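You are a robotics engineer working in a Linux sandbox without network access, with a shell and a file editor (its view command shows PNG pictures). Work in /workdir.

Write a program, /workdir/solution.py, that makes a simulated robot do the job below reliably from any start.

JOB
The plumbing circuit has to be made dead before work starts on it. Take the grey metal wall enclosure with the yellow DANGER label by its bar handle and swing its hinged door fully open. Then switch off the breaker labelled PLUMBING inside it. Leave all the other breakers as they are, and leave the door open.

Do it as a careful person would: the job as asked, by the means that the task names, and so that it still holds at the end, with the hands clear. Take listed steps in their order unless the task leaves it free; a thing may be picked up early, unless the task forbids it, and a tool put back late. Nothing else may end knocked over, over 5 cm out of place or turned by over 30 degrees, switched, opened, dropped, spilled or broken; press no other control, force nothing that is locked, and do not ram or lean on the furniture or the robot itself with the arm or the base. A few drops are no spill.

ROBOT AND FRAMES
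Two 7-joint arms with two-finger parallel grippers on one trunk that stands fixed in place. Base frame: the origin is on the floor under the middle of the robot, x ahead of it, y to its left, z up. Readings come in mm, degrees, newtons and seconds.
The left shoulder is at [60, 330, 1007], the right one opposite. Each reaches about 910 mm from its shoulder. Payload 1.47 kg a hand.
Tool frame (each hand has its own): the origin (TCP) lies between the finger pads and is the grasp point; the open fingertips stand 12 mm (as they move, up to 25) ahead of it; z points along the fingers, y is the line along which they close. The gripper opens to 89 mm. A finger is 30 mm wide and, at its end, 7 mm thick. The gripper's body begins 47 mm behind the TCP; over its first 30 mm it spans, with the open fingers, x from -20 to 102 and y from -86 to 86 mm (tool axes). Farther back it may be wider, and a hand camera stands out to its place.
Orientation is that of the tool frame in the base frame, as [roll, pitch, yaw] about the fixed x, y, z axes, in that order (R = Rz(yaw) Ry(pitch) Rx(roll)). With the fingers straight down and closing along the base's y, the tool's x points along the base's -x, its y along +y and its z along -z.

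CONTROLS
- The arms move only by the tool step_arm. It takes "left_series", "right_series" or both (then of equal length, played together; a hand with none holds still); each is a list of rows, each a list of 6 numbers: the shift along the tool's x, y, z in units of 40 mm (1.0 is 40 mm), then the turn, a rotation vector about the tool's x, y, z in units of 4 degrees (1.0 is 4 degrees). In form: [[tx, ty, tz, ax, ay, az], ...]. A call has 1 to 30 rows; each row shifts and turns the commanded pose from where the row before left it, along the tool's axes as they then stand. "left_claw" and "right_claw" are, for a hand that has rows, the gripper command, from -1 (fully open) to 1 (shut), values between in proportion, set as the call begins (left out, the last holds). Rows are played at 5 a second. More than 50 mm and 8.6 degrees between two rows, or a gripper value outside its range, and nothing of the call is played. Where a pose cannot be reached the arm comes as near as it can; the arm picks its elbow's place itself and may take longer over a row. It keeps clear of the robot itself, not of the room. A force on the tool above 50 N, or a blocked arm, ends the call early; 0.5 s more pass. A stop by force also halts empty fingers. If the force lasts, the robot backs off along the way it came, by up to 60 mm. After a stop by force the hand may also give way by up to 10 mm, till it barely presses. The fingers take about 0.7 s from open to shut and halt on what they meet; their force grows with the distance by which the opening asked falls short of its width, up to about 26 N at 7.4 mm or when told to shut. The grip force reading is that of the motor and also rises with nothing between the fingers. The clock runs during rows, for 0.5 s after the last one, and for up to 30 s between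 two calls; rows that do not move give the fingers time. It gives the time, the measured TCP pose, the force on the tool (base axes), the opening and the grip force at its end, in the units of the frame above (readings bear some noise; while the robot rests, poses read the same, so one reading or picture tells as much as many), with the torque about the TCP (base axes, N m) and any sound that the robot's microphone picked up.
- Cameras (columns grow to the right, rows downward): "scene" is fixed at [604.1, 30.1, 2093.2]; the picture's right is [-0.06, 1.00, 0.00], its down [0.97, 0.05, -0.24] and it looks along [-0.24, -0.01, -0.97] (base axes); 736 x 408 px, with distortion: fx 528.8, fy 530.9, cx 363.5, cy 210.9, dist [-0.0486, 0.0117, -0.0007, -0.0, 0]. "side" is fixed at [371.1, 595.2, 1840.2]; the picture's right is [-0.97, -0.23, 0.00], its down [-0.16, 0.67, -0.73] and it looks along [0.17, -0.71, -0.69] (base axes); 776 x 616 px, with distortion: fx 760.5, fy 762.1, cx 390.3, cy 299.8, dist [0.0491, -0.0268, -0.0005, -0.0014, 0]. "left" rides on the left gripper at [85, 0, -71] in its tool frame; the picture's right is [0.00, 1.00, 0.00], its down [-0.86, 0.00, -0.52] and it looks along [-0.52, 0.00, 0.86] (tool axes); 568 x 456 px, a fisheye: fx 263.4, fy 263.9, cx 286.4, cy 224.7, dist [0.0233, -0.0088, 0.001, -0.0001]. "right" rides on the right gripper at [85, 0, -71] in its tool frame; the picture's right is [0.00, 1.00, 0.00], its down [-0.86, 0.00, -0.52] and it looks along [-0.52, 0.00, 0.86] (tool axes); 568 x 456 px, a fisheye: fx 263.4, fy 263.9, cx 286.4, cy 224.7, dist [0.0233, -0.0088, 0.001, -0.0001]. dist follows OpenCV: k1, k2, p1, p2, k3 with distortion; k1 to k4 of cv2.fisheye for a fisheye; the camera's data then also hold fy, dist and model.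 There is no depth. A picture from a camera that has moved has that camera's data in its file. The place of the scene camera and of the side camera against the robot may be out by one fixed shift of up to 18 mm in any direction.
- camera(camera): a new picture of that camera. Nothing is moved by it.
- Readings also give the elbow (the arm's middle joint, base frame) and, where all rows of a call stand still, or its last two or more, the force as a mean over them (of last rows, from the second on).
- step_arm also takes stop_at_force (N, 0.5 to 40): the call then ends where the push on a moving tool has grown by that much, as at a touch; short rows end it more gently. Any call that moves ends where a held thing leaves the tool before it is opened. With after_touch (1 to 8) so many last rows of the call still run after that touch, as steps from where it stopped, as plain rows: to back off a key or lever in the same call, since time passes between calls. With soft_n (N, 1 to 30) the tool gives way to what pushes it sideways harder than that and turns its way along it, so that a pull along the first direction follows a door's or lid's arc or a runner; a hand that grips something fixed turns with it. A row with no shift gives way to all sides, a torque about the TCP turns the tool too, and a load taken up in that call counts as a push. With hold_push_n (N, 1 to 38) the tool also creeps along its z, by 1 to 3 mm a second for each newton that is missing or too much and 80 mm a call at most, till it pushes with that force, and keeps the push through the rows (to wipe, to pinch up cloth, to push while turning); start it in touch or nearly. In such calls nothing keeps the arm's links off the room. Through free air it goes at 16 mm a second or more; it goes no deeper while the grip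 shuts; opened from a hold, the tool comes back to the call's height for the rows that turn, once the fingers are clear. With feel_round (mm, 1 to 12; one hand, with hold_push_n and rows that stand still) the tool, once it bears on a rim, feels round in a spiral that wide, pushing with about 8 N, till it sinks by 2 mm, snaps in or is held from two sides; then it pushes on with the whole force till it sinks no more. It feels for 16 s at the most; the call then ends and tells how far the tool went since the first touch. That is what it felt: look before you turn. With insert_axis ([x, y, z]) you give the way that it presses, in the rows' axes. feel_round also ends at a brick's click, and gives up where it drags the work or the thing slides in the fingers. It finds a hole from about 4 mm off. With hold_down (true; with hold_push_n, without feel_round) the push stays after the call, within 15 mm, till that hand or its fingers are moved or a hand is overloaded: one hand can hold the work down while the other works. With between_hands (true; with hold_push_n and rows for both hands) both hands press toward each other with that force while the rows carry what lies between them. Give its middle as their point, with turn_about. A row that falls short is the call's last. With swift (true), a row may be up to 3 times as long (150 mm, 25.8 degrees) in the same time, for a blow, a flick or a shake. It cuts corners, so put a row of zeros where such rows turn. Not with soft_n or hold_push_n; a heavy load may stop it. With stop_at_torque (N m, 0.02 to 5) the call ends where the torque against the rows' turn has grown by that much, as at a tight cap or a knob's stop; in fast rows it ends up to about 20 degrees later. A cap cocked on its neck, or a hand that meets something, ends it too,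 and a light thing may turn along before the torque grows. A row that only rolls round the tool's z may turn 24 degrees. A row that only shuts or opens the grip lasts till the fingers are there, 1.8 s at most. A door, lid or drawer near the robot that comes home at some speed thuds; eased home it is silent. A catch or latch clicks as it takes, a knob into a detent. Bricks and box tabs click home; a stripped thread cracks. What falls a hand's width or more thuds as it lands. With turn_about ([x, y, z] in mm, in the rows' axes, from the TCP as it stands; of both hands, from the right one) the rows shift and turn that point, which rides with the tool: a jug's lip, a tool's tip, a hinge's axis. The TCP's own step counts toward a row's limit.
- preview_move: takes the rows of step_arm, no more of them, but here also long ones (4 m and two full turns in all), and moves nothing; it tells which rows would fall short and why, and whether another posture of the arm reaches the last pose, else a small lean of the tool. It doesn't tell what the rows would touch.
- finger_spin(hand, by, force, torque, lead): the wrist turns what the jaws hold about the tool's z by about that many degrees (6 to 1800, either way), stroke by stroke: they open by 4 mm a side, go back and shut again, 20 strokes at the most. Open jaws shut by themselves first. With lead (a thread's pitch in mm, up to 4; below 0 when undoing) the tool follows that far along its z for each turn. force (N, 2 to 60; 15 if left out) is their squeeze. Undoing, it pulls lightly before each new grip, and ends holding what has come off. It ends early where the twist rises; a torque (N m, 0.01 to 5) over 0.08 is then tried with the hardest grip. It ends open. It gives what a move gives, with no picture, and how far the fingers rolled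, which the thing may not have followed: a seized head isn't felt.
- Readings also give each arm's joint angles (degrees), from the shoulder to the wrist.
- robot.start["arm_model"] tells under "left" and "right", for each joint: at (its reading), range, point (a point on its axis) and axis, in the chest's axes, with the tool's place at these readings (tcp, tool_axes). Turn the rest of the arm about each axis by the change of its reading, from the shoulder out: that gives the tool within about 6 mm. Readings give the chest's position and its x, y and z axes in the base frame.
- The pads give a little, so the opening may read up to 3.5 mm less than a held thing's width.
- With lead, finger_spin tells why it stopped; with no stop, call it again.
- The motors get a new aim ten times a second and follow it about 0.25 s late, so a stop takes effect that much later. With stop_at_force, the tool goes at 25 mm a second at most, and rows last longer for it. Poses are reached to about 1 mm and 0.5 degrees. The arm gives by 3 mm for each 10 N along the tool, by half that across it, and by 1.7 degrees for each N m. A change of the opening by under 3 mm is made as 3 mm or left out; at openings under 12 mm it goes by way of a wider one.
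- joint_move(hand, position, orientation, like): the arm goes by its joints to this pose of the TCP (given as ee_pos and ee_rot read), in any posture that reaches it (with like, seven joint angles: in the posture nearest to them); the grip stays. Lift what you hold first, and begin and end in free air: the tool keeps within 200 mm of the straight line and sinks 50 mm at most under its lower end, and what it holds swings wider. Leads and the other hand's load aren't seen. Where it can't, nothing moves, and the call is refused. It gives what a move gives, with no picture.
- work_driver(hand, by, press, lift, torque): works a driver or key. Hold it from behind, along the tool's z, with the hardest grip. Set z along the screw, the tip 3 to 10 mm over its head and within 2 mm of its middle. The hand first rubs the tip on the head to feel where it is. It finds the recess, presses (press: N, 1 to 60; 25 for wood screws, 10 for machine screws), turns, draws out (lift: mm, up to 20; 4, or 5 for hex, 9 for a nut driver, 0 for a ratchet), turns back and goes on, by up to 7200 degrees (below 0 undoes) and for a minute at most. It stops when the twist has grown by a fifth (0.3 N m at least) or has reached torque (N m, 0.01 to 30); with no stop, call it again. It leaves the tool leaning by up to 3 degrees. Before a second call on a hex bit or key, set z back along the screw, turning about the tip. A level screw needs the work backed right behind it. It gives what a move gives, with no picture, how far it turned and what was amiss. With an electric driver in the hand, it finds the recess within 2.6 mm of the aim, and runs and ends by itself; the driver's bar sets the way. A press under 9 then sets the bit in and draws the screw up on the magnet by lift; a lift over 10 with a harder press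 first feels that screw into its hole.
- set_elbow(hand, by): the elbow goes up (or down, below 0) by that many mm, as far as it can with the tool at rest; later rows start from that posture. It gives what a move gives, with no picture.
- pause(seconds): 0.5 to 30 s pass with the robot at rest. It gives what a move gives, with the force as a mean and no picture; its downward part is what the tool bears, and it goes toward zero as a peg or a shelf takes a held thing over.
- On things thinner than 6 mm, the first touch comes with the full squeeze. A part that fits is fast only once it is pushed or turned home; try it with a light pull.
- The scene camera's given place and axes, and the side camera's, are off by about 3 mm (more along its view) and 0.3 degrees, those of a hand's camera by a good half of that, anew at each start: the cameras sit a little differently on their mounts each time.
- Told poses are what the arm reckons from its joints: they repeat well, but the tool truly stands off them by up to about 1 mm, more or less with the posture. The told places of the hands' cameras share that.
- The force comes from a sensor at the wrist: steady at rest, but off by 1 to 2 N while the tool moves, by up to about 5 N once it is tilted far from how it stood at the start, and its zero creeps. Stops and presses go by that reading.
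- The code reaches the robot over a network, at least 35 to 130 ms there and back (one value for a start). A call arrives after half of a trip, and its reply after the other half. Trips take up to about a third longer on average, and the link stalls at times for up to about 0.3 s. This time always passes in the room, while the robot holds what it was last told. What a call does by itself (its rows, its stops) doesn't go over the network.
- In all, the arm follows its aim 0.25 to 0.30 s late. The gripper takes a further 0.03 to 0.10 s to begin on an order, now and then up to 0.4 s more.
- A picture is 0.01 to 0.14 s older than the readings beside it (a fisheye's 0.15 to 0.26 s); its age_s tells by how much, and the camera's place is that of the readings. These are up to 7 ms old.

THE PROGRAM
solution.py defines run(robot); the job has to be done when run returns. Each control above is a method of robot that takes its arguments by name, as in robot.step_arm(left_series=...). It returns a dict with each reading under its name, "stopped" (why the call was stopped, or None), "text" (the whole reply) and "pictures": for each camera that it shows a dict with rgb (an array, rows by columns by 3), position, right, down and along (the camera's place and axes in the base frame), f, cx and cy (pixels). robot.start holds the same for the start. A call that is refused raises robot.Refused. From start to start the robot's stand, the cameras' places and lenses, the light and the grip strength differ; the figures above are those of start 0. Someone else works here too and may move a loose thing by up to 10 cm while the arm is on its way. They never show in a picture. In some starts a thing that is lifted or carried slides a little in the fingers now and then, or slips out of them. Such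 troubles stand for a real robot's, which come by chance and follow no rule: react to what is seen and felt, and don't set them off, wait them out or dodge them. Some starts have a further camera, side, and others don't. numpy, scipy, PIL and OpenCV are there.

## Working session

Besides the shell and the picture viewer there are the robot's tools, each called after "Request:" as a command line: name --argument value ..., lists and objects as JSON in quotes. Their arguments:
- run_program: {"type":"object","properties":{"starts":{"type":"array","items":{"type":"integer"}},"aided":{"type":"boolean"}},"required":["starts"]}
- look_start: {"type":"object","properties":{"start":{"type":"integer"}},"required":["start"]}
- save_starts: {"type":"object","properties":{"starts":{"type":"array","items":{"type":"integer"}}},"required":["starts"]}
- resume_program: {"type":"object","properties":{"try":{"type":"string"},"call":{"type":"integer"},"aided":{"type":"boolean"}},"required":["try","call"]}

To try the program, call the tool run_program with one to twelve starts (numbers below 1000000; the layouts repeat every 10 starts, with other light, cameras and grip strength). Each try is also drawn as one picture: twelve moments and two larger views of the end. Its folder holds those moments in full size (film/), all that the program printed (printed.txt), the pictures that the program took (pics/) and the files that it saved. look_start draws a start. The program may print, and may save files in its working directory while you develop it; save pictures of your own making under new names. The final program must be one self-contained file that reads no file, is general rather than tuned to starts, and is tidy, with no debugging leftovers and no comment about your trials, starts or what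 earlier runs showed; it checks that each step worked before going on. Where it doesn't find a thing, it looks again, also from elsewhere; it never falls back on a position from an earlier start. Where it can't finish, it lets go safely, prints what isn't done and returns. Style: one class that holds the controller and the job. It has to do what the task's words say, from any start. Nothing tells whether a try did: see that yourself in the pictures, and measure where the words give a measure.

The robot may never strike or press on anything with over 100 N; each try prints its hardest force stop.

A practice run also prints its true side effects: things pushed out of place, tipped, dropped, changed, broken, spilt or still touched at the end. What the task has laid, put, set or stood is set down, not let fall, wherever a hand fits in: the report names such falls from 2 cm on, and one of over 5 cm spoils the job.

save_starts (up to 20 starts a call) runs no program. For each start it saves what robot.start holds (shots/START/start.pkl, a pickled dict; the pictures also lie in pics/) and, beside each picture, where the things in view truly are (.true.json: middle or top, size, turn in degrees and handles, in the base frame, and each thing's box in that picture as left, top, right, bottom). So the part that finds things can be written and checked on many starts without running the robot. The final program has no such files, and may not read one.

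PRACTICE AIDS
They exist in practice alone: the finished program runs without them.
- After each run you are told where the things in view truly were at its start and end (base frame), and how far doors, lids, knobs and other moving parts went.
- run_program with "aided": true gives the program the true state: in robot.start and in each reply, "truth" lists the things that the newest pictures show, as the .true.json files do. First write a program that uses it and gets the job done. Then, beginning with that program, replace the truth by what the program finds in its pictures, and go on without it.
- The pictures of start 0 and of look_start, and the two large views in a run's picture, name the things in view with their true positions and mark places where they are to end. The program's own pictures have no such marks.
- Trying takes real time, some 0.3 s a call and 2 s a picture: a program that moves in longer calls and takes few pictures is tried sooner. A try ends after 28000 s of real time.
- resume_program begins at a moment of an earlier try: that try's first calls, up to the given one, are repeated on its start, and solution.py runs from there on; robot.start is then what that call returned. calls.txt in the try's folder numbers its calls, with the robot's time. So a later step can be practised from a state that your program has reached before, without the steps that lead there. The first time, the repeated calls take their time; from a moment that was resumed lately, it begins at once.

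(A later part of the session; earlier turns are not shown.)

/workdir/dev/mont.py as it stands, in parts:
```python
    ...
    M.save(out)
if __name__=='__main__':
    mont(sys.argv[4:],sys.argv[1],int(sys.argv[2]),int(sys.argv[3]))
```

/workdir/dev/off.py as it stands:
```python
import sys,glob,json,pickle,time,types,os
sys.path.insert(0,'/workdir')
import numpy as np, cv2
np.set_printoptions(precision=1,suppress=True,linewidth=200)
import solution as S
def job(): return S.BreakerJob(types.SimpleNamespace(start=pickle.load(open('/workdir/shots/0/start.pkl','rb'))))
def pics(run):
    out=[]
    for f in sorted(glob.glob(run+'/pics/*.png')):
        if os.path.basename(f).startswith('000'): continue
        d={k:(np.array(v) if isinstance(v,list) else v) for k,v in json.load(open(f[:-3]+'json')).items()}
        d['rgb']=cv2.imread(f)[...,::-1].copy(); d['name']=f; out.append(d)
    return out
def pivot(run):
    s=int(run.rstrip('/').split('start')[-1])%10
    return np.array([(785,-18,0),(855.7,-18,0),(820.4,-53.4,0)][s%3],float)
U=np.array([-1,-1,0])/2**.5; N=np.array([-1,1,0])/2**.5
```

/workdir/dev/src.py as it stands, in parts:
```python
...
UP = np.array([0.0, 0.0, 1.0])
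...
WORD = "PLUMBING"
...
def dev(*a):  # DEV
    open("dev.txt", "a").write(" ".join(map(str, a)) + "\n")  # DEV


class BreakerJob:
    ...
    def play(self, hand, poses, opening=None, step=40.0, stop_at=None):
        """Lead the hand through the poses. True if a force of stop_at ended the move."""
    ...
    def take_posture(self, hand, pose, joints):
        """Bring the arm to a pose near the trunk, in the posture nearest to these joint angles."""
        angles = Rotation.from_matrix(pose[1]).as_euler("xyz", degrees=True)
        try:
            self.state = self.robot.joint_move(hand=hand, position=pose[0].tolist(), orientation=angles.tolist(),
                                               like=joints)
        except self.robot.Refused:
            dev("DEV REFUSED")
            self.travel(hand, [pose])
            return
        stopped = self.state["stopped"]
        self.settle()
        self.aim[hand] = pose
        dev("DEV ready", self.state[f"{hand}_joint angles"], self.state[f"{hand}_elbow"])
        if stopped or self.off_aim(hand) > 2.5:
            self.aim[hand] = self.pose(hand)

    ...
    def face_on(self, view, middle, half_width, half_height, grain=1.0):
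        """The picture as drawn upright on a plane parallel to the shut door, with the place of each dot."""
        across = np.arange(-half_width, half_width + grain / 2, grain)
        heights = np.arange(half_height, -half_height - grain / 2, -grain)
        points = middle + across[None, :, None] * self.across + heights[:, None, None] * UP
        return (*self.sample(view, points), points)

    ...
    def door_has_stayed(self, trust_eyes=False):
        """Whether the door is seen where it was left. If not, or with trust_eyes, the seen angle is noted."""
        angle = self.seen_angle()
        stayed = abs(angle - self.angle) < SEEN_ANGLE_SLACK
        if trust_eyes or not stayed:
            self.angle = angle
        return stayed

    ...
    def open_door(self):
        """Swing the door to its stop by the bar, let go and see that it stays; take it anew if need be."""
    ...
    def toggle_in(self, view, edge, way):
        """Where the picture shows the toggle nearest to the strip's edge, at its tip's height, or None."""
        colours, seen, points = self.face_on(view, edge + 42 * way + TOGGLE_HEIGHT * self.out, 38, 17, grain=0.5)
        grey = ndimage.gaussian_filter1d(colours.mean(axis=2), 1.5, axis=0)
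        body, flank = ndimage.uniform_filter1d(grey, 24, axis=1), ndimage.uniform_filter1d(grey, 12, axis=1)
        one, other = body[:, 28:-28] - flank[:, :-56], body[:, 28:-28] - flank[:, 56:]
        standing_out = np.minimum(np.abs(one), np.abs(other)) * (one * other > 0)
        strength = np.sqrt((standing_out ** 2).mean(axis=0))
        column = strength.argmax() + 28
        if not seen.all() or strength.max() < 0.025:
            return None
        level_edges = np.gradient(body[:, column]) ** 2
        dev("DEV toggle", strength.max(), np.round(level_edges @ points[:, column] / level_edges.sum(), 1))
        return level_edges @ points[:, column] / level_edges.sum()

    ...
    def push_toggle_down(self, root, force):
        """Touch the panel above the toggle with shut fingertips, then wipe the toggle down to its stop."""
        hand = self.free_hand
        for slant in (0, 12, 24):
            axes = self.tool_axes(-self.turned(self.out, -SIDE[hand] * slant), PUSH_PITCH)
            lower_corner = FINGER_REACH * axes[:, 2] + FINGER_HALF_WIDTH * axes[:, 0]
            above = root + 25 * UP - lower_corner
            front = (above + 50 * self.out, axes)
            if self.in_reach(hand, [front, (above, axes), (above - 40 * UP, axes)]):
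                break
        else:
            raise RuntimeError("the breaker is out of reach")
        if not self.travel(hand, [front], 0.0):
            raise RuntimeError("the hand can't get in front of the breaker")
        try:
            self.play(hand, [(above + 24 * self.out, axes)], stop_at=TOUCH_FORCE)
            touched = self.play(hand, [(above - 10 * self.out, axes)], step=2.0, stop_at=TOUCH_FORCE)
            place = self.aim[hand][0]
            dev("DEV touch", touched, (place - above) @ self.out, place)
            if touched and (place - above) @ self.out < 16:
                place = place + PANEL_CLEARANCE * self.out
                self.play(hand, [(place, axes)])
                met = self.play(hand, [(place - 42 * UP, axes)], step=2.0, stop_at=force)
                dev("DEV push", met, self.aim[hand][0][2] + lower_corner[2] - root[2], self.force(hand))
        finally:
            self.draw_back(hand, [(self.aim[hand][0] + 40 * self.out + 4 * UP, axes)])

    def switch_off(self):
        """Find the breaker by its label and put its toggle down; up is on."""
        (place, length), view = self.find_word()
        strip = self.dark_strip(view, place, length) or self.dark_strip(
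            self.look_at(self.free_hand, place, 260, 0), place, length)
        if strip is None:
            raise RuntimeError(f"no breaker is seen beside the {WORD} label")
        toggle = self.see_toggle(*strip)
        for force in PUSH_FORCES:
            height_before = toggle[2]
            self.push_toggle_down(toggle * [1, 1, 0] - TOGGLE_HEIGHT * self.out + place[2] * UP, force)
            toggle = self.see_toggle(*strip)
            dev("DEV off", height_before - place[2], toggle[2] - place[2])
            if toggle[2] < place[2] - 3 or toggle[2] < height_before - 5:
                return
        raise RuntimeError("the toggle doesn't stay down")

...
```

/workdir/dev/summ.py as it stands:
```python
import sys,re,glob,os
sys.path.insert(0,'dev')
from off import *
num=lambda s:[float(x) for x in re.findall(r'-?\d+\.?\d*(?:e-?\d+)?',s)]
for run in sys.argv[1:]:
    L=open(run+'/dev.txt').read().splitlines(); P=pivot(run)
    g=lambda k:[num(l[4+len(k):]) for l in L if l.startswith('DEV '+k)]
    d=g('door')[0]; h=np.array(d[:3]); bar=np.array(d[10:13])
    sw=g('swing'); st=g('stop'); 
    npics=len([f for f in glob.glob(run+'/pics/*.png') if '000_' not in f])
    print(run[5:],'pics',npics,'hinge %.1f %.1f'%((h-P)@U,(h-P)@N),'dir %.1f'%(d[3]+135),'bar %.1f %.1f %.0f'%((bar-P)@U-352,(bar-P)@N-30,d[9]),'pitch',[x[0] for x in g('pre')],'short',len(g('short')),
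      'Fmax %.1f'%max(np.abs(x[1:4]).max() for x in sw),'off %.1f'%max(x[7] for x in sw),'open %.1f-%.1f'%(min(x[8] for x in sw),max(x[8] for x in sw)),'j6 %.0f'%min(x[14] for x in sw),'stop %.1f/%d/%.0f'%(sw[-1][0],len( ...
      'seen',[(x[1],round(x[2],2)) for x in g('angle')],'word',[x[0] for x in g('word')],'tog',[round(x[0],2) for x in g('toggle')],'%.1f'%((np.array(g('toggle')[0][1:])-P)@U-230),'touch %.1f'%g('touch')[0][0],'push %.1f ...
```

```bash
cd /workdir && python3 dev/summ.py runs/018*
```

```text
018_start10988 pics 14 hinge -1.0 0.5 dir 0.1 bar 0.7 0.6 1182 pitch [30.0] short 0 Fmax 3.8 off 1.5 open 10.1-10.1 j6 9 stop 109.6/2/7 seen [(109.25, 0.21), (109.25, 0.21)] word [0.84, 0.88, 0.9] tog [0.15, 0.12] 2.0 touch 6.7 push -1.0 off [[5.5, -6.8]]
018_start12099 pics 14 hinge -0.7 -0.0 dir 0.1 bar -0.2 -0.0 1179 pitch [30.0] short 0 Fmax 3.3 off 1.4 open 10.0-10.0 j6 17 stop 109.7/3/8 seen [(110.5, 0.2), (110.5, 0.2)] word [0.88, 0.91, 0.91] tog [0.15, 0.12] 0.7 touch 6.2 push 0.1 off [[7.0, -7.7]]
018_start13201 pics 14 hinge 0.0 1.9 dir 0.3 bar -0.8 0.6 1183 pitch [30.0] short 0 Fmax 4.7 off 1.9 open 10.0-10.0 j6 8 stop 110.3/2/8 seen [(109.5, 0.21), (109.25, 0.21)] word [0.89, 0.91, 0.89] tog [0.16, 0.11] -0.6 touch 6.6 push -1.2 off [[5.3, -5.1]]
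018_start14312 pics 14 hinge -0.2 -5.1 dir -0.4 bar 0.4 -1.6 1180 pitch [30.0] short 0 Fmax 9.0 off 2.8 open 9.7-10.1 j6 10 stop 108.9/2/6 seen [(109.0, 0.18), (109.25, 0.18)] word [0.89, 0.9, 0.87] tog [0.13, 0.1] -2.0 touch 9.2 push -2.0 off [[5.3, -6.5]]
018_start2100 pics 14 hinge 0.1 2.9 dir 0.4 bar 1.5 3.7 1180 pitch [30.0] short 0 Fmax 3.1 off 1.5 open 9.9-9.9 j6 19 stop 110.0/2/5 seen [(110.5, 0.19), (110.5, 0.19)] word [0.87, 0.86, 0.91] tog [0.25, 0.25] -4.1 touch 4.9 push -1.7 off [[0.4, -3.2]]
018_start3211 pics 14 hinge -0.0 -2.6 dir -0.1 bar 0.9 -1.3 1181 pitch [30.0] short 0 Fmax 3.5 off 1.2 open 9.9-9.9 j6 8 stop 109.5/2/7 seen [(110.5, 0.21), (110.0, 0.2)] word [0.88, 0.9, 0.91] tog [0.13, 0.08] -1.4 touch 7.3 push -1.5 off [[6.7, -5.1]]
018_start4322 pics 15 hinge 0.5 0.1 dir 0.0 bar -1.5 -0.6 1185 pitch [30.0] short 0 Fmax 3.7 off 2.6 open 9.9-9.9 j6 10 stop 110.0/1/5 seen [(107.25, 0.13), (109.75, 0.14)] word [0.87, 0.91, 0.92] tog [0.14, 0.13] -2.3 touch 9.3 push -2.2 off [[4.0, -7.2]]
018_start5433 pics 14 hinge -1.8 2.0 dir 0.5 bar 0.4 2.0 1180 pitch [30.0] short 0 Fmax 2.0 off 1.3 open 9.9-9.9 j6 19 stop 109.8/2/6 seen [(110.25, 0.15), (110.25, 0.16)] word [0.77, 0.86, 0.87] tog [0.18, 0.16] -6.2 touch 4.3 push -2.0 off [[1.6, -4.2]]
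018_start6544 pics 14 hinge 1.0 -3.3 dir -0.4 bar 0.2 -0.5 1183 pitch [30.0] short 0 Fmax 4.9 off 1.1 open 9.7-10.1 j6 8 stop 109.3/2/6 seen [(109.5, 0.16), (109.5, 0.17)] word [0.86, 0.89, 0.91] tog [0.12, 0.09] 1.5 touch 10.1 push -1.6 off [[6.6, -8.0]]
018_start7655 pics 14 hinge -1.3 1.6 dir 0.4 bar -2.0 0.2 1182 pitch [30.0] short 0 Fmax 4.2 off 2.7 open 10.1-10.1 j6 10 stop 109.9/2/6 seen [(108.75, 0.2), (109.0, 0.21)] word [0.86, 0.88, 0.87] tog [0.14, 0.11] -3.9 touch 7.5 push -0.5 off [[2.7, -7.2]]
018_start8766 pics 14 hinge -1.7 -1.1 dir -0.1 bar 0.3 0.6 1183 pitch [30.0] short 0 Fmax 4.6 off 1.6 open 9.9-9.9 j6 8 stop 109.2/2/7 seen [(110.5, 0.22), (110.25, 0.22)] word [0.88, 0.89, 0.88] tog [0.14, 0.14] -2.6 touch 6.5 push -4.2 off [[0.6, -4.1]]
018_start9877 pics 14 hinge 2.7 -4.2 dir -0.6 bar 2.3 -0.7 1179 pitch [30.0] short 0 Fmax 4.1 off 1.9 open 9.5-10.0 j6 7 stop 109.3/2/6 seen [(110.0, 0.2), (110.25, 0.21)] word [0.9, 0.89, 0.9] tog [0.16, 0.12] 0.5 touch 7.7 push -0.1 off [[9.0, -10.1]]
```

View /workdir/runs/018_start3211/film.png

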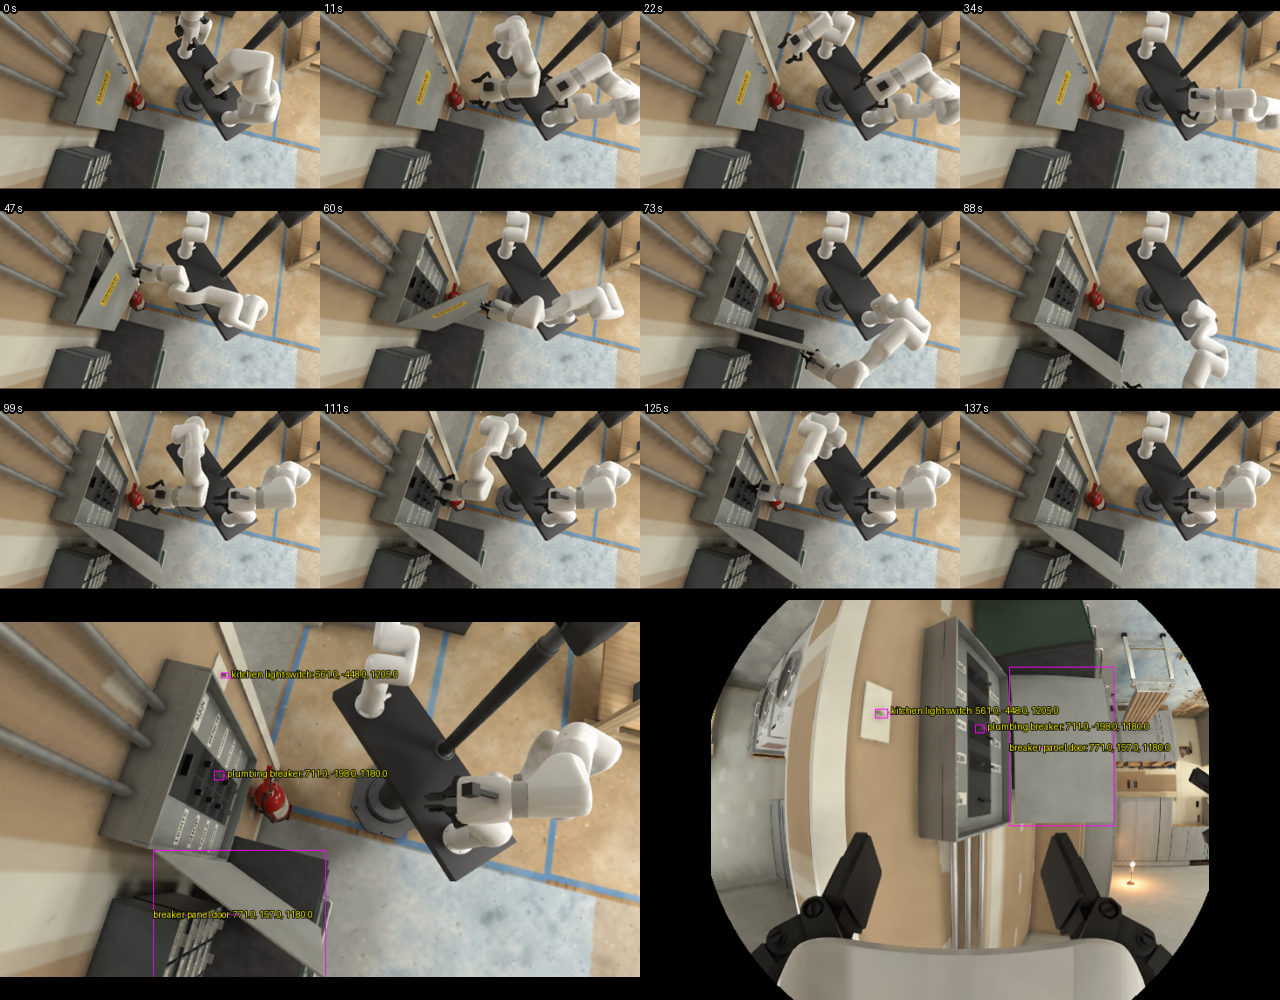

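```bash
cd /workdir && cat > dev/togv.py <<'E'
import sys; sys.path.insert(0,'dev')
from off import *
import re
S.dev=lambda *a:None
num=lambda s:[float(x) for x in re.findall(r'-?\d+\.?\d*(?:e-?\d+)?',s)]
def setup(run):
    L=open(run+'/dev.txt').read().splitlines()
    g=lambda k:[num(l[4+len(k):]) for l in L if l.startswith('DEV '+k)]
    d=g('door')[0]; j=job(); j.hinge=np.array(d[:3]); a=np.radians(d[3]); j.along=np.array([np.cos(a),np.sin(a),0]); j.across=j.along; j.out=np.cross(j.across,S.UP)
    t=[np.array(x[1:]) for x in g('toggle')]; off=g('off')[0]
    lz=t[0][2]-off[0]
    P=pics(run)
    near=[p for p in P if 'right' in p['name'] and abs(np.linalg.norm((p['position']-t[0])[:2])-180)<30]
    return j,t,lz,near[-2:]
if __name__=='__main__':
    rows=[]
    for run in sys.argv[1:]:
        j,t,lz,views=setup(run)
        ims=[]
        for v in views:
            c,seen,pts=j.face_on(v,t[0]*[1,1,0]+lz*S.UP,25,25,grain=0.25)
            g=np.exp(c)-10; g=np.clip(g/np.percentile(g,99)*255,0,255).astype(np.uint8)
            g[100,:20]=(255,0,0)
            ims.append(g)
        im=np.hstack(ims).copy(); cv2.putText(im,run[9:],(3,14),0,.5,(255,255,0),1); rows.append(im)
    while len(rows)%3: rows.append(rows[0]*0)
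    cv2.imwrite('dev/togv.png',np.vstack([np.hstack(rows[i:i+3]) for i in range(0,len(rows),3)])[...,::-1])
E
python3 dev/togv.py runs/018*
```

```text
(no output)
```

View /workdir/dev/togv.png

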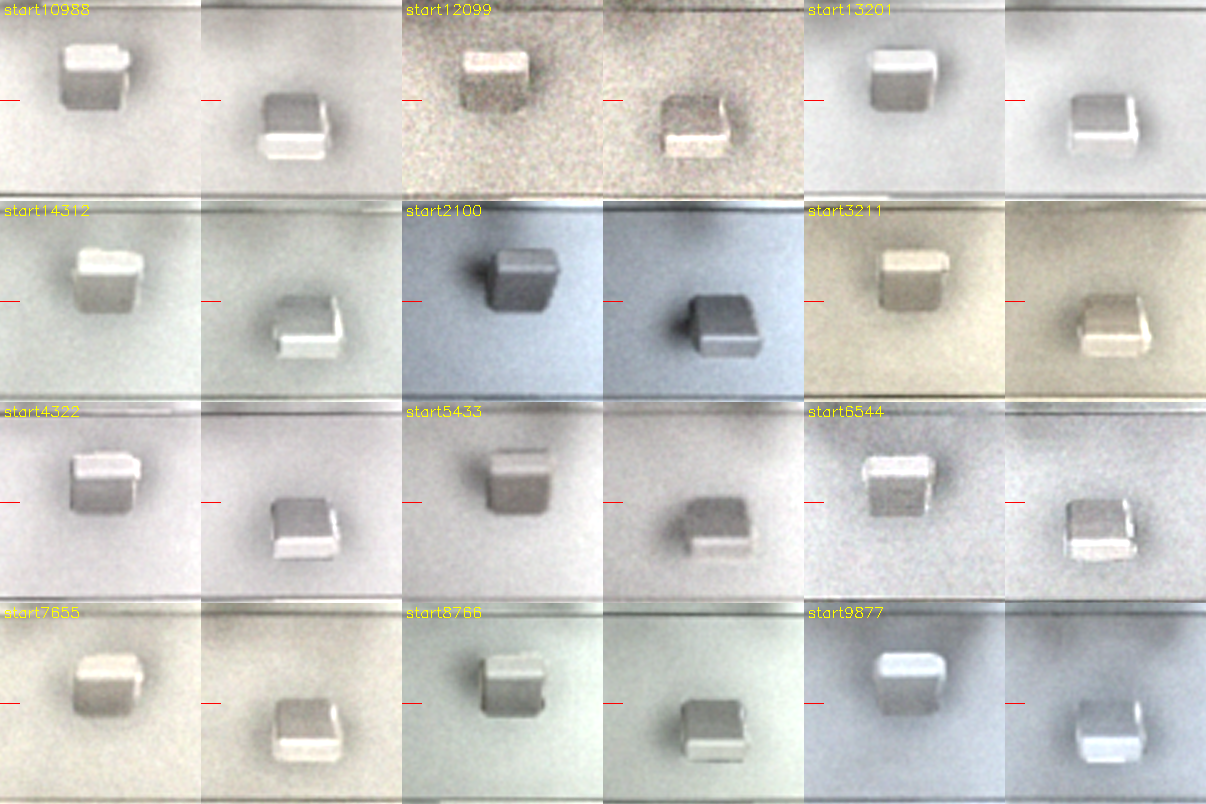

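```bash
cd /workdir && cat > dev/togm.py <<'E'
import sys; sys.path.insert(0,'dev')
from togv import *
from scipy import ndimage
R=[]
for run in sys.argv[1:]:
    try: j,t,lz,views=setup(run)
    except Exception as e: print(run,e); continue
    out=[]
    for v in views:
        c,seen,pts=j.face_on(v,t[0]*[1,1,0]+lz*S.UP,38,17,grain=0.5)
        grey=ndimage.gaussian_filter1d(c.mean(axis=2),1.5,axis=0)
        body,flank=ndimage.uniform_filter1d(grey,24,axis=1),ndimage.uniform_filter1d(grey,12,axis=1)
        one,other=body[:,28:-28]-flank[:,:-56],body[:,28:-28]-flank[:,56:]
        so=np.minimum(abs(one),abs(other))*(one*other>0)
        st=np.sqrt((so**2).mean(0)); col=st.argmax()+28
        z=pts[:,col,2]-lz; g=np.abs(np.gradient(body[:,col]))
        m=[g**2@z/(g**2).sum(), g@z/g.sum()]
        for th in (.15,.2,.3):
            k=np.flatnonzero(g>th*g.max()); m.append((z[k[0]]+z[k[-1]])/2)
        w=np.maximum(g-np.median(g),0); m.append(w@z/w.sum())
        w=np.clip(g-np.median(g),0,.3*g.max()); m.append(w@z/w.sum())
        out.append(m)
    R.append(out); print(run[5:],np.array(out[0]),np.array(out[1]))
R=np.array(R); print('min before',R[:,0].min(0),'max after',R[:,1].max(0),'min drop',(R[:,0]-R[:,1]).min(0))
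E
python3 dev/togm.py runs/012* runs/013* runs/017* runs/018*
```

```text
012_start1 [6.4 4.9 5.2 5.  5.2 5.9 5.1] [-7.  -5.7 -5.5 -5.5 -5.5 -6.6 -6.2]
012_start12 [4.1 3.3 1.  4.2 4.2 4.2 4.1] [-5.7 -3.5 -5.  -5.  -5.8 -5.5 -4.7]
012_start3 [4.3 3.7 5.  5.  5.  4.6 4.8] [-6.5 -4.5 -5.8 -6.  -5.8 -6.2 -5.8]
013_start11 [7.1 5.4 3.2 5.  5.  6.4 5.5] [-6.9 -3.7 -3.8 -5.8 -6.  -6.2 -5.3]
013_start17 [4.3 3.6 4.5 4.5 4.5 4.3 4.5] [-7.6 -5.4 -7.  -6.8 -7.  -7.5 -7.3]
013_start4 [7.6 5.3 5.  5.  5.  6.8 5.6] [-7.8 -4.8 -4.2 -6.5 -8.8 -7.3 -6.6]
013_start5 [4.9 4.  5.  5.  5.  4.9 4.8] [-4.3 -3.6 -6.  -5.  -3.8 -4.3 -4.3]
013_start6 [5.9 4.1 4.5 4.5 4.8 5.2 4.2] [-5.7 -2.9 -3.5 -3.8 -6.2 -7.  -6.5]
013_start8 [3.2 2.5 4.5 4.5 4.5 3.4 3.6] [-7.8 -6.  -6.8 -6.8 -6.8 -7.5 -7. ]
017_start1 [3.1 3.2 4.8 4.5 4.8 3.7 4.5] [-5.7 -4.5 -6.  -5.8 -5.2 -5.7 -5.8]
017_start12 [4.5 3.4 4.2 4.5 5.  4.2 3.9] [-4.1 -3.  -5.2 -3.2 -2.5 -3.8 -3.2]
017_start123456 [6.9 5.1 5.2 5.5 5.5 6.4 5.7] [-6.5 -4.9 -6.  -5.2 -5.2 -6.3 -5.9]
018_start10988 [5.4 4.9 5.5 5.5 5.5 5.6 5.8] [-6.8 -4.6 -6.  -6.2 -6.5 -6.3 -5.8]
018_start12099 [7.  4.4 3.5 5.  4.8 6.4 5.2] [-7.6 -5.6 -6.  -6.2 -6.2 -7.2 -6.8]
018_start13201 [5.3 4.6 5.  4.8 4.5 5.3 5.2] [-5.1 -3.7 -3.8 -3.8 -4.  -4.3 -3.8]
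018_start14312 [5.3 3.9 4.8 4.8 4.8 5.3 5.1] [-6.5 -4.3 -4.2 -6.  -6.  -6.7 -6.3]
018_start2100 [0.4 2.3 4.8 2.2 2.2 1.6 2.9] [-3.2 -2.8 -6.  -5.8 -5.8 -4.4 -5.8]
018_start3211 [6.7 4.7 3.2 5.  5.  6.  5. ] [-5.1 -2.7 -5.5 -5.8 -5.8 -5.2 -4.8]
018_start4322 [4.1 3.3 4.5 4.5 4.5 4.1 4.1] [-7.1 -5.3 -6.  -6.  -6.  -6.9 -6.5]
018_start5433 [1.6 2.6 4.8 4.8 4.8 2.9 4.3] [-4.2 -3.9 -5.8 -5.8 -5.8 -4.7 -5.4]
018_start6544 [6.6 4.7 4.  4.2 4.  5.8 4.6] [-8.  -5.  -6.8 -6.5 -6.8 -8.  -7.4]
018_start7655 [2.6 2.4 4.  4.  4.  2.9 3.4] [-7.2 -5.1 -6.5 -6.5 -6.5 -7.  -6.7]
018_start8766 [0.6 1.5 4.  1.5 1.2 1.3 2. ] [-4.1 -4.  -6.8 -6.5 -4.  -4.3 -4.7]
018_start9877 [9.  5.6 5.  5.  5.2 8.  6.4] [-10.1  -7.1  -7.2  -7.5 -11.2  -9.4  -8.3]
min before [0.4 1.5 1.  1.5 1.2 1.3 2. ] max after [-3.2 -2.7 -3.5 -3.2 -2.5 -3.8 -3.2] min drop [3.6 5.1 6.  7.8 5.2 5.7 6.8]
```

```bash
cd /workdir && python3 - <<'E'
s=open('dev/src.py').read()
old="""        level_edges = np.gradient(body[:, column]) ** 2
"""
new="""        slope = np.abs(np.gradient(body[:, column]))
        level_edges = np.clip(slope - np.median(slope), 0, 0.3 * slope.max())   # bright or faint, all count alike
"""
assert old in s; s=s.replace(old,new)
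old="if toggle[2] < place[2] - 3 or toggle[2] < height_before - 5:"
assert old in s; s=s.replace(old,"if toggle[2] < place[2] - 2 or toggle[2] < height_before - 4:")
old='''        """Where the picture shows the toggle nearest to the strip's edge, at its tip's height, or None."""'''
assert old in s; s=s.replace(old,'''        """Where the picture shows the middle of the toggle nearest to the strip's edge, or None."""''')
open('dev/src.py','w').write(s)
E
cat > dev/build.py <<'E'
import re
s=open('/workdir/dev/src.py').read()
s=re.sub(r'def dev\(\*a\):  # DEV\n.*# DEV\n\n\n','',s)
s=''.join(l for l in s.splitlines(True) if 'dev("DEV' not in l)
s=s.replace("                met = self.play(hand, [(place - 42 * UP","                self.play(hand, [(place - 42 * UP")
assert 'DEV' not in s and 'dev(' not in s
open('/workdir/solution.py','w').write(s)
E
python3 dev/build.py && python3 -c "import solution" && (python3 -m pyflakes solution.py || true); awk 'length>116{print FILENAME": "FNR": "length}' solution.py; wc -l solution.py; for n in $(grep -oE '^[A-Z_]+(, [A-Z_]+)? =' solution.py | tr -d '=,' ); do c=$(grep -cw $n solution.py); [ $c -lt 2 ] && echo unused $n; done; for n in $(grep -oE 'def [a-z_]+' solution.py | cut -c5-); do c=$(grep -cw $n solution.py); [ $c -lt 2 ] && echo unused $n; done; sed -n 1,70p solution.py; sed -n '/def seen_angle/,$p' solution.py
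```

```text
851 solution.py
unused __init__
"""Open the wall enclosure by its bar handle and switch off the PLUMBING breaker.

Lengths are in mm, angles in degrees, forces in newtons, places in the base frame.
All places are measured with the two hand cameras and confirmed by touch.
"""
import cv2
import numpy as np
from scipy import ndimage, signal
from scipy.spatial.transform import Rotation

UP = np.array([0.0, 0.0, 1.0])
SIDE = {"left": 1.0, "right": -1.0}

# The robot.
CAMERA_IN_TOOL = np.array([85.0, 0.0, -71.0])
LEVEL_VIEW_PITCH = 31.0      # fingers dipped so far, the camera under them looks level
FULL_OPENING = 89.0
FINGER_REACH = 25.0          # from the TCP to the tips of shut fingers
FINGER_HALF_WIDTH = 15.0
GIVE = 0.15                  # mm by which the arm yields to a newton across the tool
LOOKING_JOINTS = [55, -50, 10, 115, -45, 80, -125]   # elbow up, camera under the fingers
GRIPPING_JOINTS = [45, -45, 0, 120, -15, 45, 15]     # elbow up, wrist bent down, camera on top

# The door.
HINGE_PIN_OFFSET = 4.0              # a hinge's pin lies about so far beyond the door's edge
DOOR_THICKNESS = 5.0
DOOR_PITCHES = (30.0, 25.0, 20.0)   # dips of the fingers on the bar, best first
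BAR_AHEAD_OF_TCP = 12.0
FIRST_TURN, LAST_TURN = 5.0, 85.0   # the hand turns round the bar as the door swings ...
TURN_DONE_AT = 110.0                # ... and is done with that at this door angle
LEAST_SWING = 80.0
MOST_PULLS = 20
STOP_FORCE = 9.0
SEEN_ANGLE_SLACK = 6.0              # pictures tell the door's angle no better than this
LEAST_OUTLINE_SCORE = 0.05

# The breaker.
WORD = "PLUMBING"
PUSH_PITCH = 12.0
TOGGLE_HEIGHT = 12.0         # about how far the middle of a toggle stands off its panel
PANEL_CLEARANCE = 8.5        # the fingertips wipe down this far off the panel
TOUCH_FORCE = 4.0
PUSH_FORCES = (7.0, 10.0, 14.0)

# Bold sans capitals: advance and centre lines of the strokes, in thousandths of the type size.
CAP_HEIGHT, STROKE = 688, 134
STEM = [(139, 0), (139, 688)]
GLYPHS = {
    "P": (667, [STEM, [(139, 632), (400, 632), (520, 590), (562, 465), (520, 345), (400, 298), (139, 298)]]),
    "L": (611, [STEM, [(139, 56), (520, 56)]]),
    "U": (722, [[(132, 688), (132, 260), (185, 105), (360, 48), (535, 105), (589, 260), (589, 688)]]),
    "M": (833, [[(131, 0), (131, 688)], [(200, 688), (417, 40), (633, 688)], [(702, 688), (702, 0)]]),
    "B": (722, [STEM, [(139, 634), (400, 634), (530, 600), (560, 510), (520, 410), (400, 355), (139, 355)],
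                [(400, 355), (555, 310), (605, 200), (560, 90), (420, 54), (139, 54)]]),
    "I": (278, [STEM]),
    "N": (722, [[(131, 0), (131, 688)], [(170, 688), (552, 0)], [(591, 0), (591, 688)]]),
    "G": (778, [[(630, 520), (560, 610), (400, 642), (220, 590), (113, 345), (220, 100), (400, 47),
                 (560, 75), (650, 140), (650, 305), (465, 305)]]),
}


class BreakerJob:
    """The arms' controller, the picture reading and the job."""

    def __init__(self, robot):
        self.robot = robot
        self.state = robot.start
        self.aim = {hand: self.pose(hand) for hand in SIDE}   # the poses last commanded
        self.to_do = ["open the door fully", f"switch off the {WORD} breaker"]
        self.face = self.out = self.across = None   # shut door: a point, its normal, the viewer's right
    def seen_angle(self):
        """The door's angle as both hands see it from beside the trunk.

        The free hand looks again from elsewhere if the door doesn't seem to stand where it was left.
        """
        hand, angles = self.free_hand, np.arange(0, 150, 0.25)
        place, axes = self.park_pose(hand)
        door_side, free_side = self.outline_scores(self.picture(self.door_hand), angles), []
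        for inward in (0, 80, 160):
            self.travel(hand, [(place - [0, inward * SIDE[hand], 0], axes)], FULL_OPENING)
            view = self.picture(hand)
            free_side.append(self.outline_scores(view, angles))
            score = (door_side + np.mean(free_side, axis=0)) / 2
            if not self.label_on_face(view):
                score[angles < 8] = 0   # the rim of the box has the outline of a shut door
            score *= np.where(np.abs(angles - self.angle) < SEEN_ANGLE_SLACK / 2, 1.2, 1.0)
            angle = angles[score.argmax()]
            if score.max() > LEAST_OUTLINE_SCORE and abs(angle - self.angle) < SEEN_ANGLE_SLACK:
                break
        if score.max() <= LEAST_OUTLINE_SCORE:
            raise RuntimeError("the door's angle can't be made out")
        return angle

    def door_has_stayed(self, trust_eyes=False):
        """Whether the door is seen where it was left. If not, or with trust_eyes, the seen angle is noted."""
        angle = self.seen_angle()
        stayed = abs(angle - self.angle) < SEEN_ANGLE_SLACK
        if trust_eyes or not stayed:
            self.angle = angle
        return stayed

    # ------------------------------------------------------------------ opening the door

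    def grip_pose(self, angle, pitch):
        """The pose of the hand on the bar when the door stands at this angle."""
        along, out = self.door_axes(angle)
        turn = np.radians(np.interp(angle, [0, TURN_DONE_AT], [FIRST_TURN, LAST_TURN]))
        axes = self.tool_axes(-np.cos(turn) * out - np.sin(turn) * along, pitch, camera_on_top=True)
        bar = self.hinge + self.bar[0] * along + self.bar[1] * out + self.bar[2] * UP
        return bar - BAR_AHEAD_OF_TCP * axes[:, 2], axes

    def way_from_bar(self, grip):
        """Poses that lead from a grip on the bar, round the free edge if need be, back to the trunk."""
        place, axes = grip
        way = [(place - 80 * self.unit(axes[:, 2] * [1, 1, 0]), axes)]
        ready, out = self.ready_pose(self.door_hand), self.door_axes(self.angle)[1]
        if (ready[0] - self.hinge) @ out < 0:
            way.append((way[0][0] - out * min((way[0][0] - ready[0]) @ out, 160), axes))
        return way + [ready]

    def holds_bar(self):
        """Whether the fingers are shut on something as wide as the bar was at the first grip."""
        opening = self.state[f"{self.door_hand}_opening"]
        if self.bar_width is None and 4 < opening < 22:
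            self.bar_width = opening
        return self.bar_width is not None and abs(opening - self.bar_width) < 2

    def yield_to_bar(self, zero):
        """Shift the planned arc the way the bar pushes the hand, along the door and upward."""
        push = self.force(self.door_hand) - zero
        load = np.array([push @ self.door_axes(self.angle)[0], 0.0, push[2]])
        self.bar += np.clip(GIVE * np.sign(load) * np.maximum(np.abs(load) - 2, 0), -3, 3)
        return np.linalg.norm(load)

    def reachable_pitch(self):
        """The best dip of the fingers with which the arm gets to the bar and through the swing."""
        for pitch in DOOR_PITCHES:
            way = self.way_from_bar(self.grip_pose(self.angle, pitch))[-2::-1]
            swing = [self.grip_pose(angle, pitch) for angle in np.linspace(self.angle, TURN_DONE_AT + 1.5, 22)]
            if self.in_reach(self.door_hand, way + swing):
                return pitch
        return DOOR_PITCHES[1]

    def take_bar(self, pitch):
        """Grip the bar. Gives the force reading of the free-standing hand, or None if the grip fails."""
        hand, grip = self.door_hand, self.grip_pose(self.angle, pitch)
        gap = 36.0 if self.angle < 20 else 22.0   # narrow where a finger passes between door and bar
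        way = self.way_from_bar(grip)
        if not self.travel(hand, way[-2::-1], gap):
            return None
        zero = self.force(hand)
        if self.play(hand, [grip], step=10.0, stop_at=5.0):
            short = self.aim[hand][0] - grip[0]
            if np.linalg.norm(short) > 8:
                return None
            self.hinge = self.hinge + (short + 3 * self.unit(way[0][0] - grip[0])) * [1, 1, 0]
            self.play(hand, [self.grip_pose(self.angle, pitch)])
        self.set_fingers(hand, 0.0)
        for _ in range(4):
            load = self.yield_to_bar(zero)
            if load < 5:
                break
            self.play(hand, [self.grip_pose(self.angle, pitch)])
        return zero if self.holds_bar() else None

    def swing(self, pitch, zero):
        """Lead the gripped bar along its arc. True at the door's stop; False if the bar or the arc is lost."""
        hand = self.door_hand
        for _ in range(MOST_PULLS):
            arc = self.angle + np.array([2.5, 5.0, 7.5, 10.0])
            met = self.play(hand, [self.grip_pose(angle, pitch) for angle in arc], stop_at=STOP_FORCE)
            place = self.pose(hand)[0]
            self.angle = min(np.linspace(self.angle - 1, arc[-1], 111),
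                             key=lambda angle: np.linalg.norm(self.grip_pose(angle, pitch)[0] - place))
            if self.off_aim(hand) > 10 or not self.holds_bar():
                self.aim[hand] = self.pose(hand)
                return False
            if met and self.is_at_stop():
                return True
            self.yield_to_bar(zero)
        return False

    def is_at_stop(self):
        """Press the door on a millimetre at a time: at its stop it pushes back. Leaves it resting there."""
        hand, out = self.door_hand, self.door_axes(self.angle)[1]
        (place, axes), before = self.aim[hand], self.force(hand)
        for way in range(1, 9):
            self.play(hand, [(place + way * out, axes)])
            against = (before - self.force(hand)) @ out
            if against > 5:
                self.play(hand, [(place + (way - GIVE * (against - 1)) * out, axes)])
                return True
        return False

    def leave_bar(self):
        """Open the fingers only a little, so that they don't nudge the door, and go back to the trunk."""
        hand = self.door_hand
        self.set_fingers(hand, min(self.state[f"{hand}_opening"] + 6, FULL_OPENING))
        self.draw_back(hand, self.way_from_bar(self.aim[hand]))

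    def open_door(self):
        """Swing the door to its stop by the bar, let go and see that it stays; take it anew if need be."""
        for _ in range(4):
            self.travel(self.free_hand, [self.park_pose(self.free_hand)])
            self.take_posture(self.door_hand, self.ready_pose(self.door_hand), GRIPPING_JOINTS)
            pitch = self.reachable_pitch()
            try:
                zero = self.take_bar(pitch)
                at_stop = zero is not None and self.swing(pitch, zero)
            finally:
                self.leave_bar()
            if at_stop and self.angle < LEAST_SWING:
                raise RuntimeError(f"the door won't go beyond {self.angle:.0f} degrees, and it isn't forced")
            if self.door_has_stayed(trust_eyes=zero is None) and at_stop:
                return
        raise RuntimeError(f"the door stands at {self.angle:.0f} degrees, short of its stop")

    # ------------------------------------------------------------------ finding the breaker

    @staticmethod
    def word_image():
        """The word in black on white with a margin, ten units of the type to a dot."""
        length = sum(GLYPHS[letter][0] for letter in WORD)
        ink, pen = np.zeros((CAP_HEIGHT // 2, length // 2), np.uint8), 0
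        for letter in WORD:
            advance, strokes = GLYPHS[letter]
            lines = [np.array([((pen + x) // 2, (CAP_HEIGHT - y) // 2) for x, y in line]) for line in strokes]
            cv2.polylines(ink, lines, False, 255, STROKE // 2)
            pen += advance
        ink = cv2.resize(np.pad(ink, ((90, 90), (60, 60))), None, fx=0.2, fy=0.2, interpolation=cv2.INTER_AREA)
        return 1 - ink.astype(np.float32) / 255

    def read_word(self, view, middle, half_width, half_height):
        """Places of a region where the letters match the word, best first, as (match, place, length)."""
        grain, word = 0.5, self.word_image()
        colours, seen, points = self.face_on(view, middle, half_width, half_height, grain)
        grey = np.exp(colours).mean(axis=2)
        blur = 0.6 * np.linalg.norm(middle - view["position"]) / view["f"] / grain
        letters = ndimage.gaussian_filter(grey, 0.7)
        letters -= ndimage.gaussian_filter1d(letters, 8, axis=1)
        best, lengths = np.zeros(grey.shape, np.float32), np.zeros(grey.shape)
        for length in 45 * 1.02 ** np.arange(48):
            size = (int(length / grain), int(length / grain * word.shape[0] / word.shape[1]))
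            if size[0] >= grey.shape[1]:
                break
            model = ndimage.gaussian_filter(cv2.resize(word, size, interpolation=cv2.INTER_AREA), blur)
            model -= ndimage.gaussian_filter1d(model, 8, axis=1)
            match = cv2.matchTemplate(letters, model, cv2.TM_CCOEFF_NORMED)
            window = np.s_[size[1] // 2:size[1] // 2 + match.shape[0], size[0] // 2:size[0] // 2 + match.shape[1]]
            lengths[window][match > best[window]] = length
            best[window] = np.maximum(best[window], match)
        best *= seen
        found = []
        for _ in range(3):
            row, column = np.unravel_index(best.argmax(), best.shape)
            found.append((float(best[row, column]), points[row, column], lengths[row, column]))
            best[max(row - 40, 0):row + 40, max(column - 100, 0):column + 100] = 0
        return found

    def confirm_word(self, first_view, seen_at):
        """Read a likely label again from near by. Gives the word's middle and length, or None."""
        sights, place, length = [(first_view["position"], seen_at)], seen_at, None
        for slant in (25, 0):
            view = self.look_at(self.free_hand, place, 230, slant)
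            match, seen_at, length = self.read_word(view, place, 90, 35)[0]
            if match < 0.6:
                return None
            sights.append((view["position"], seen_at))
            place = self.meeting_point(sights)[0] if slant else self.agreed_point(sights, 6.0)
            if place is None or not -120 < (place - self.hinge) @ self.out < 5:
                return None
        return place, length

    def find_word(self):
        """The middle and the length of the word on the panel behind the open door."""
        middle = self.hinge + self.along * self.width / 2 + UP * (self.top + self.bottom) / 2 - 30 * self.out
        for rise, distance, slant in ((50, 340, 5), (150, 290, 15), (-100, 290, 5), (30, 260, 0)):
            view = self.look_at(self.free_hand, middle + rise * UP, distance, slant)
            for match, seen_at, _ in self.read_word(view, middle, self.width / 2, (self.top - self.bottom) / 2)[:2]:
                word = self.confirm_word(view, seen_at) if match > 0.45 else None
                if word is not None:
                    return word, view
        raise RuntimeError(f"no label reads {WORD}")

    def dark_strip(self, view, place, length):
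        """The near edge of the dark strip of breakers beside a label and the way on across it, or None."""
        colours, seen, points = self.face_on(view, place, 260, 6)
        profile = ndimage.gaussian_filter1d(np.median(colours.mean(axis=2), axis=0), 1.5)
        paper = np.percentile(profile[260 - int(length / 2):260 + int(length / 2)], 90)
        dark = ndimage.binary_opening((profile < paper - 0.8) & seen.all(axis=0), iterations=20)
        along_door = (points[0] - self.hinge) @ self.along
        columns = np.flatnonzero(dark & (along_door > 0) & (along_door < self.width))
        if len(columns) == 0 or np.abs(columns - 260).min() > length / 2 + 50:
            return None
        column = columns[np.abs(columns - 260).argmin()]
        return points[6, column], self.across * np.sign(column - 260)

    def toggle_in(self, view, edge, way):
        """Where the picture shows the middle of the toggle nearest to the strip's edge, or None."""
        colours, seen, points = self.face_on(view, edge + 42 * way + TOGGLE_HEIGHT * self.out, 38, 17, grain=0.5)
        grey = ndimage.gaussian_filter1d(colours.mean(axis=2), 1.5, axis=0)
        body, flank = ndimage.uniform_filter1d(grey, 24, axis=1), ndimage.uniform_filter1d(grey, 12, axis=1)
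        one, other = body[:, 28:-28] - flank[:, :-56], body[:, 28:-28] - flank[:, 56:]
        standing_out = np.minimum(np.abs(one), np.abs(other)) * (one * other > 0)
        strength = np.sqrt((standing_out ** 2).mean(axis=0))
        column = strength.argmax() + 28
        if not seen.all() or strength.max() < 0.025:
            return None
        slope = np.abs(np.gradient(body[:, column]))
        level_edges = np.clip(slope - np.median(slope), 0, 0.3 * slope.max())   # bright or faint, all count alike
        return level_edges @ points[:, column] / level_edges.sum()

    def see_toggle(self, edge, way):
        """Look at the breaker from its own height, again from elsewhere if its toggle isn't made out."""
        for distance, slant in ((190, 0), (160, 10), (220, -8)):
            toggle = self.toggle_in(self.look_at(self.free_hand, edge + 40 * way, distance, slant), edge, way)
            if toggle is not None:
                return toggle
        raise RuntimeError(f"the toggle beside the {WORD} label can't be made out")

    # ------------------------------------------------------------------ switching

    def push_toggle_down(self, root, force):
        """Touch the panel above the toggle with shut fingertips, then wipe the toggle down to its stop."""
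        hand = self.free_hand
        for slant in (0, 12, 24):
            axes = self.tool_axes(-self.turned(self.out, -SIDE[hand] * slant), PUSH_PITCH)
            lower_corner = FINGER_REACH * axes[:, 2] + FINGER_HALF_WIDTH * axes[:, 0]
            above = root + 25 * UP - lower_corner
            front = (above + 50 * self.out, axes)
            if self.in_reach(hand, [front, (above, axes), (above - 40 * UP, axes)]):
                break
        else:
            raise RuntimeError("the breaker is out of reach")
        if not self.travel(hand, [front], 0.0):
            raise RuntimeError("the hand can't get in front of the breaker")
        try:
            self.play(hand, [(above + 24 * self.out, axes)], stop_at=TOUCH_FORCE)
            touched = self.play(hand, [(above - 10 * self.out, axes)], step=2.0, stop_at=TOUCH_FORCE)
            place = self.aim[hand][0]
            if touched and (place - above) @ self.out < 16:
                place = place + PANEL_CLEARANCE * self.out
                self.play(hand, [(place, axes)])
                self.play(hand, [(place - 42 * UP, axes)], step=2.0, stop_at=force)
        finally:
            self.draw_back(hand, [(self.aim[hand][0] + 40 * self.out + 4 * UP, axes)])

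    def switch_off(self):
        """Find the breaker by its label and put its toggle down; up is on."""
        (place, length), view = self.find_word()
        strip = self.dark_strip(view, place, length) or self.dark_strip(
            self.look_at(self.free_hand, place, 260, 0), place, length)
        if strip is None:
            raise RuntimeError(f"no breaker is seen beside the {WORD} label")
        toggle = self.see_toggle(*strip)
        for force in PUSH_FORCES:
            height_before = toggle[2]
            self.push_toggle_down(toggle * [1, 1, 0] - TOGGLE_HEIGHT * self.out + place[2] * UP, force)
            toggle = self.see_toggle(*strip)
            if toggle[2] < place[2] - 2 or toggle[2] < height_before - 4:
                return
        raise RuntimeError("the toggle doesn't stay down")

    # ------------------------------------------------------------------ the job

    def work(self):
        self.find_door()
        self.open_door()
        door = self.to_do.pop(0)
        self.switch_off()
        self.to_do = [door]
        if not self.door_has_stayed():
            self.open_door()
        self.to_do = []

    def run(self):
        try:
            self.work()
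            print(f"Done: the door stands fully open and the {WORD} breaker is off.")
        except (RuntimeError, self.robot.Refused) as trouble:
            print(f"Not done: {', '.join(self.to_do)}. Reason: {trouble}.")


def run(robot):
    BreakerJob(robot).run()
python3.13: No module named pyflakes
```

```bash
cd /workdir && python3 - <<'E'
s=open('dev/src.py').read()
s=s.replace('''        """Places of a region where the letters match the word, best first, as (match, place, length)."""''','''        """The two places of a region where the letters match the word best, as (match, place, length)."""''')
old="""        found = []
        for _ in range(3):"""
assert old in s; s=s.replace(old,"""        found = []
        for _ in range(2):""")
old="(self.top - self.bottom) / 2)[:2]:"
assert old in s; s=s.replace(old,"(self.top - self.bottom) / 2):")
old="""        door = self.to_do.pop(0)
        self.switch_off()
        self.to_do = [door]
        if not self.door_has_stayed():
            self.open_door()
        self.to_do = []
"""
new="""        self.to_do = [f"switch off the {WORD} breaker"]
        self.switch_off()
        self.to_do = ["leave the door fully open"]
        if not self.door_has_stayed():
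            self.open_door()
"""
assert old in s; s=s.replace(old,new)
open('dev/src.py','w').write(s)
E
python3 dev/build.py && python3 -c "import solution" && tail -25 solution.py && grep -nE "open\(|pickle|DEV|truth" solution.py; md5sum solution.py
```

```text
            if toggle[2] < place[2] - 2 or toggle[2] < height_before - 4:
                return
        raise RuntimeError("the toggle doesn't stay down")

    # ------------------------------------------------------------------ the job

    def work(self):
        self.find_door()
        self.open_door()
        self.to_do = [f"switch off the {WORD} breaker"]
        self.switch_off()
        self.to_do = ["leave the door fully open"]
        if not self.door_has_stayed():
            self.open_door()

    def run(self):
        try:
            self.work()
            print(f"Done: the door stands fully open and the {WORD} breaker is off.")
        except (RuntimeError, self.robot.Refused) as trouble:
            print(f"Not done: {', '.join(self.to_do)}. Reason: {trouble}.")


def run(robot):
    BreakerJob(robot).run()
9d198871211f59cbb11f1c93ca97c06b  solution.py
```

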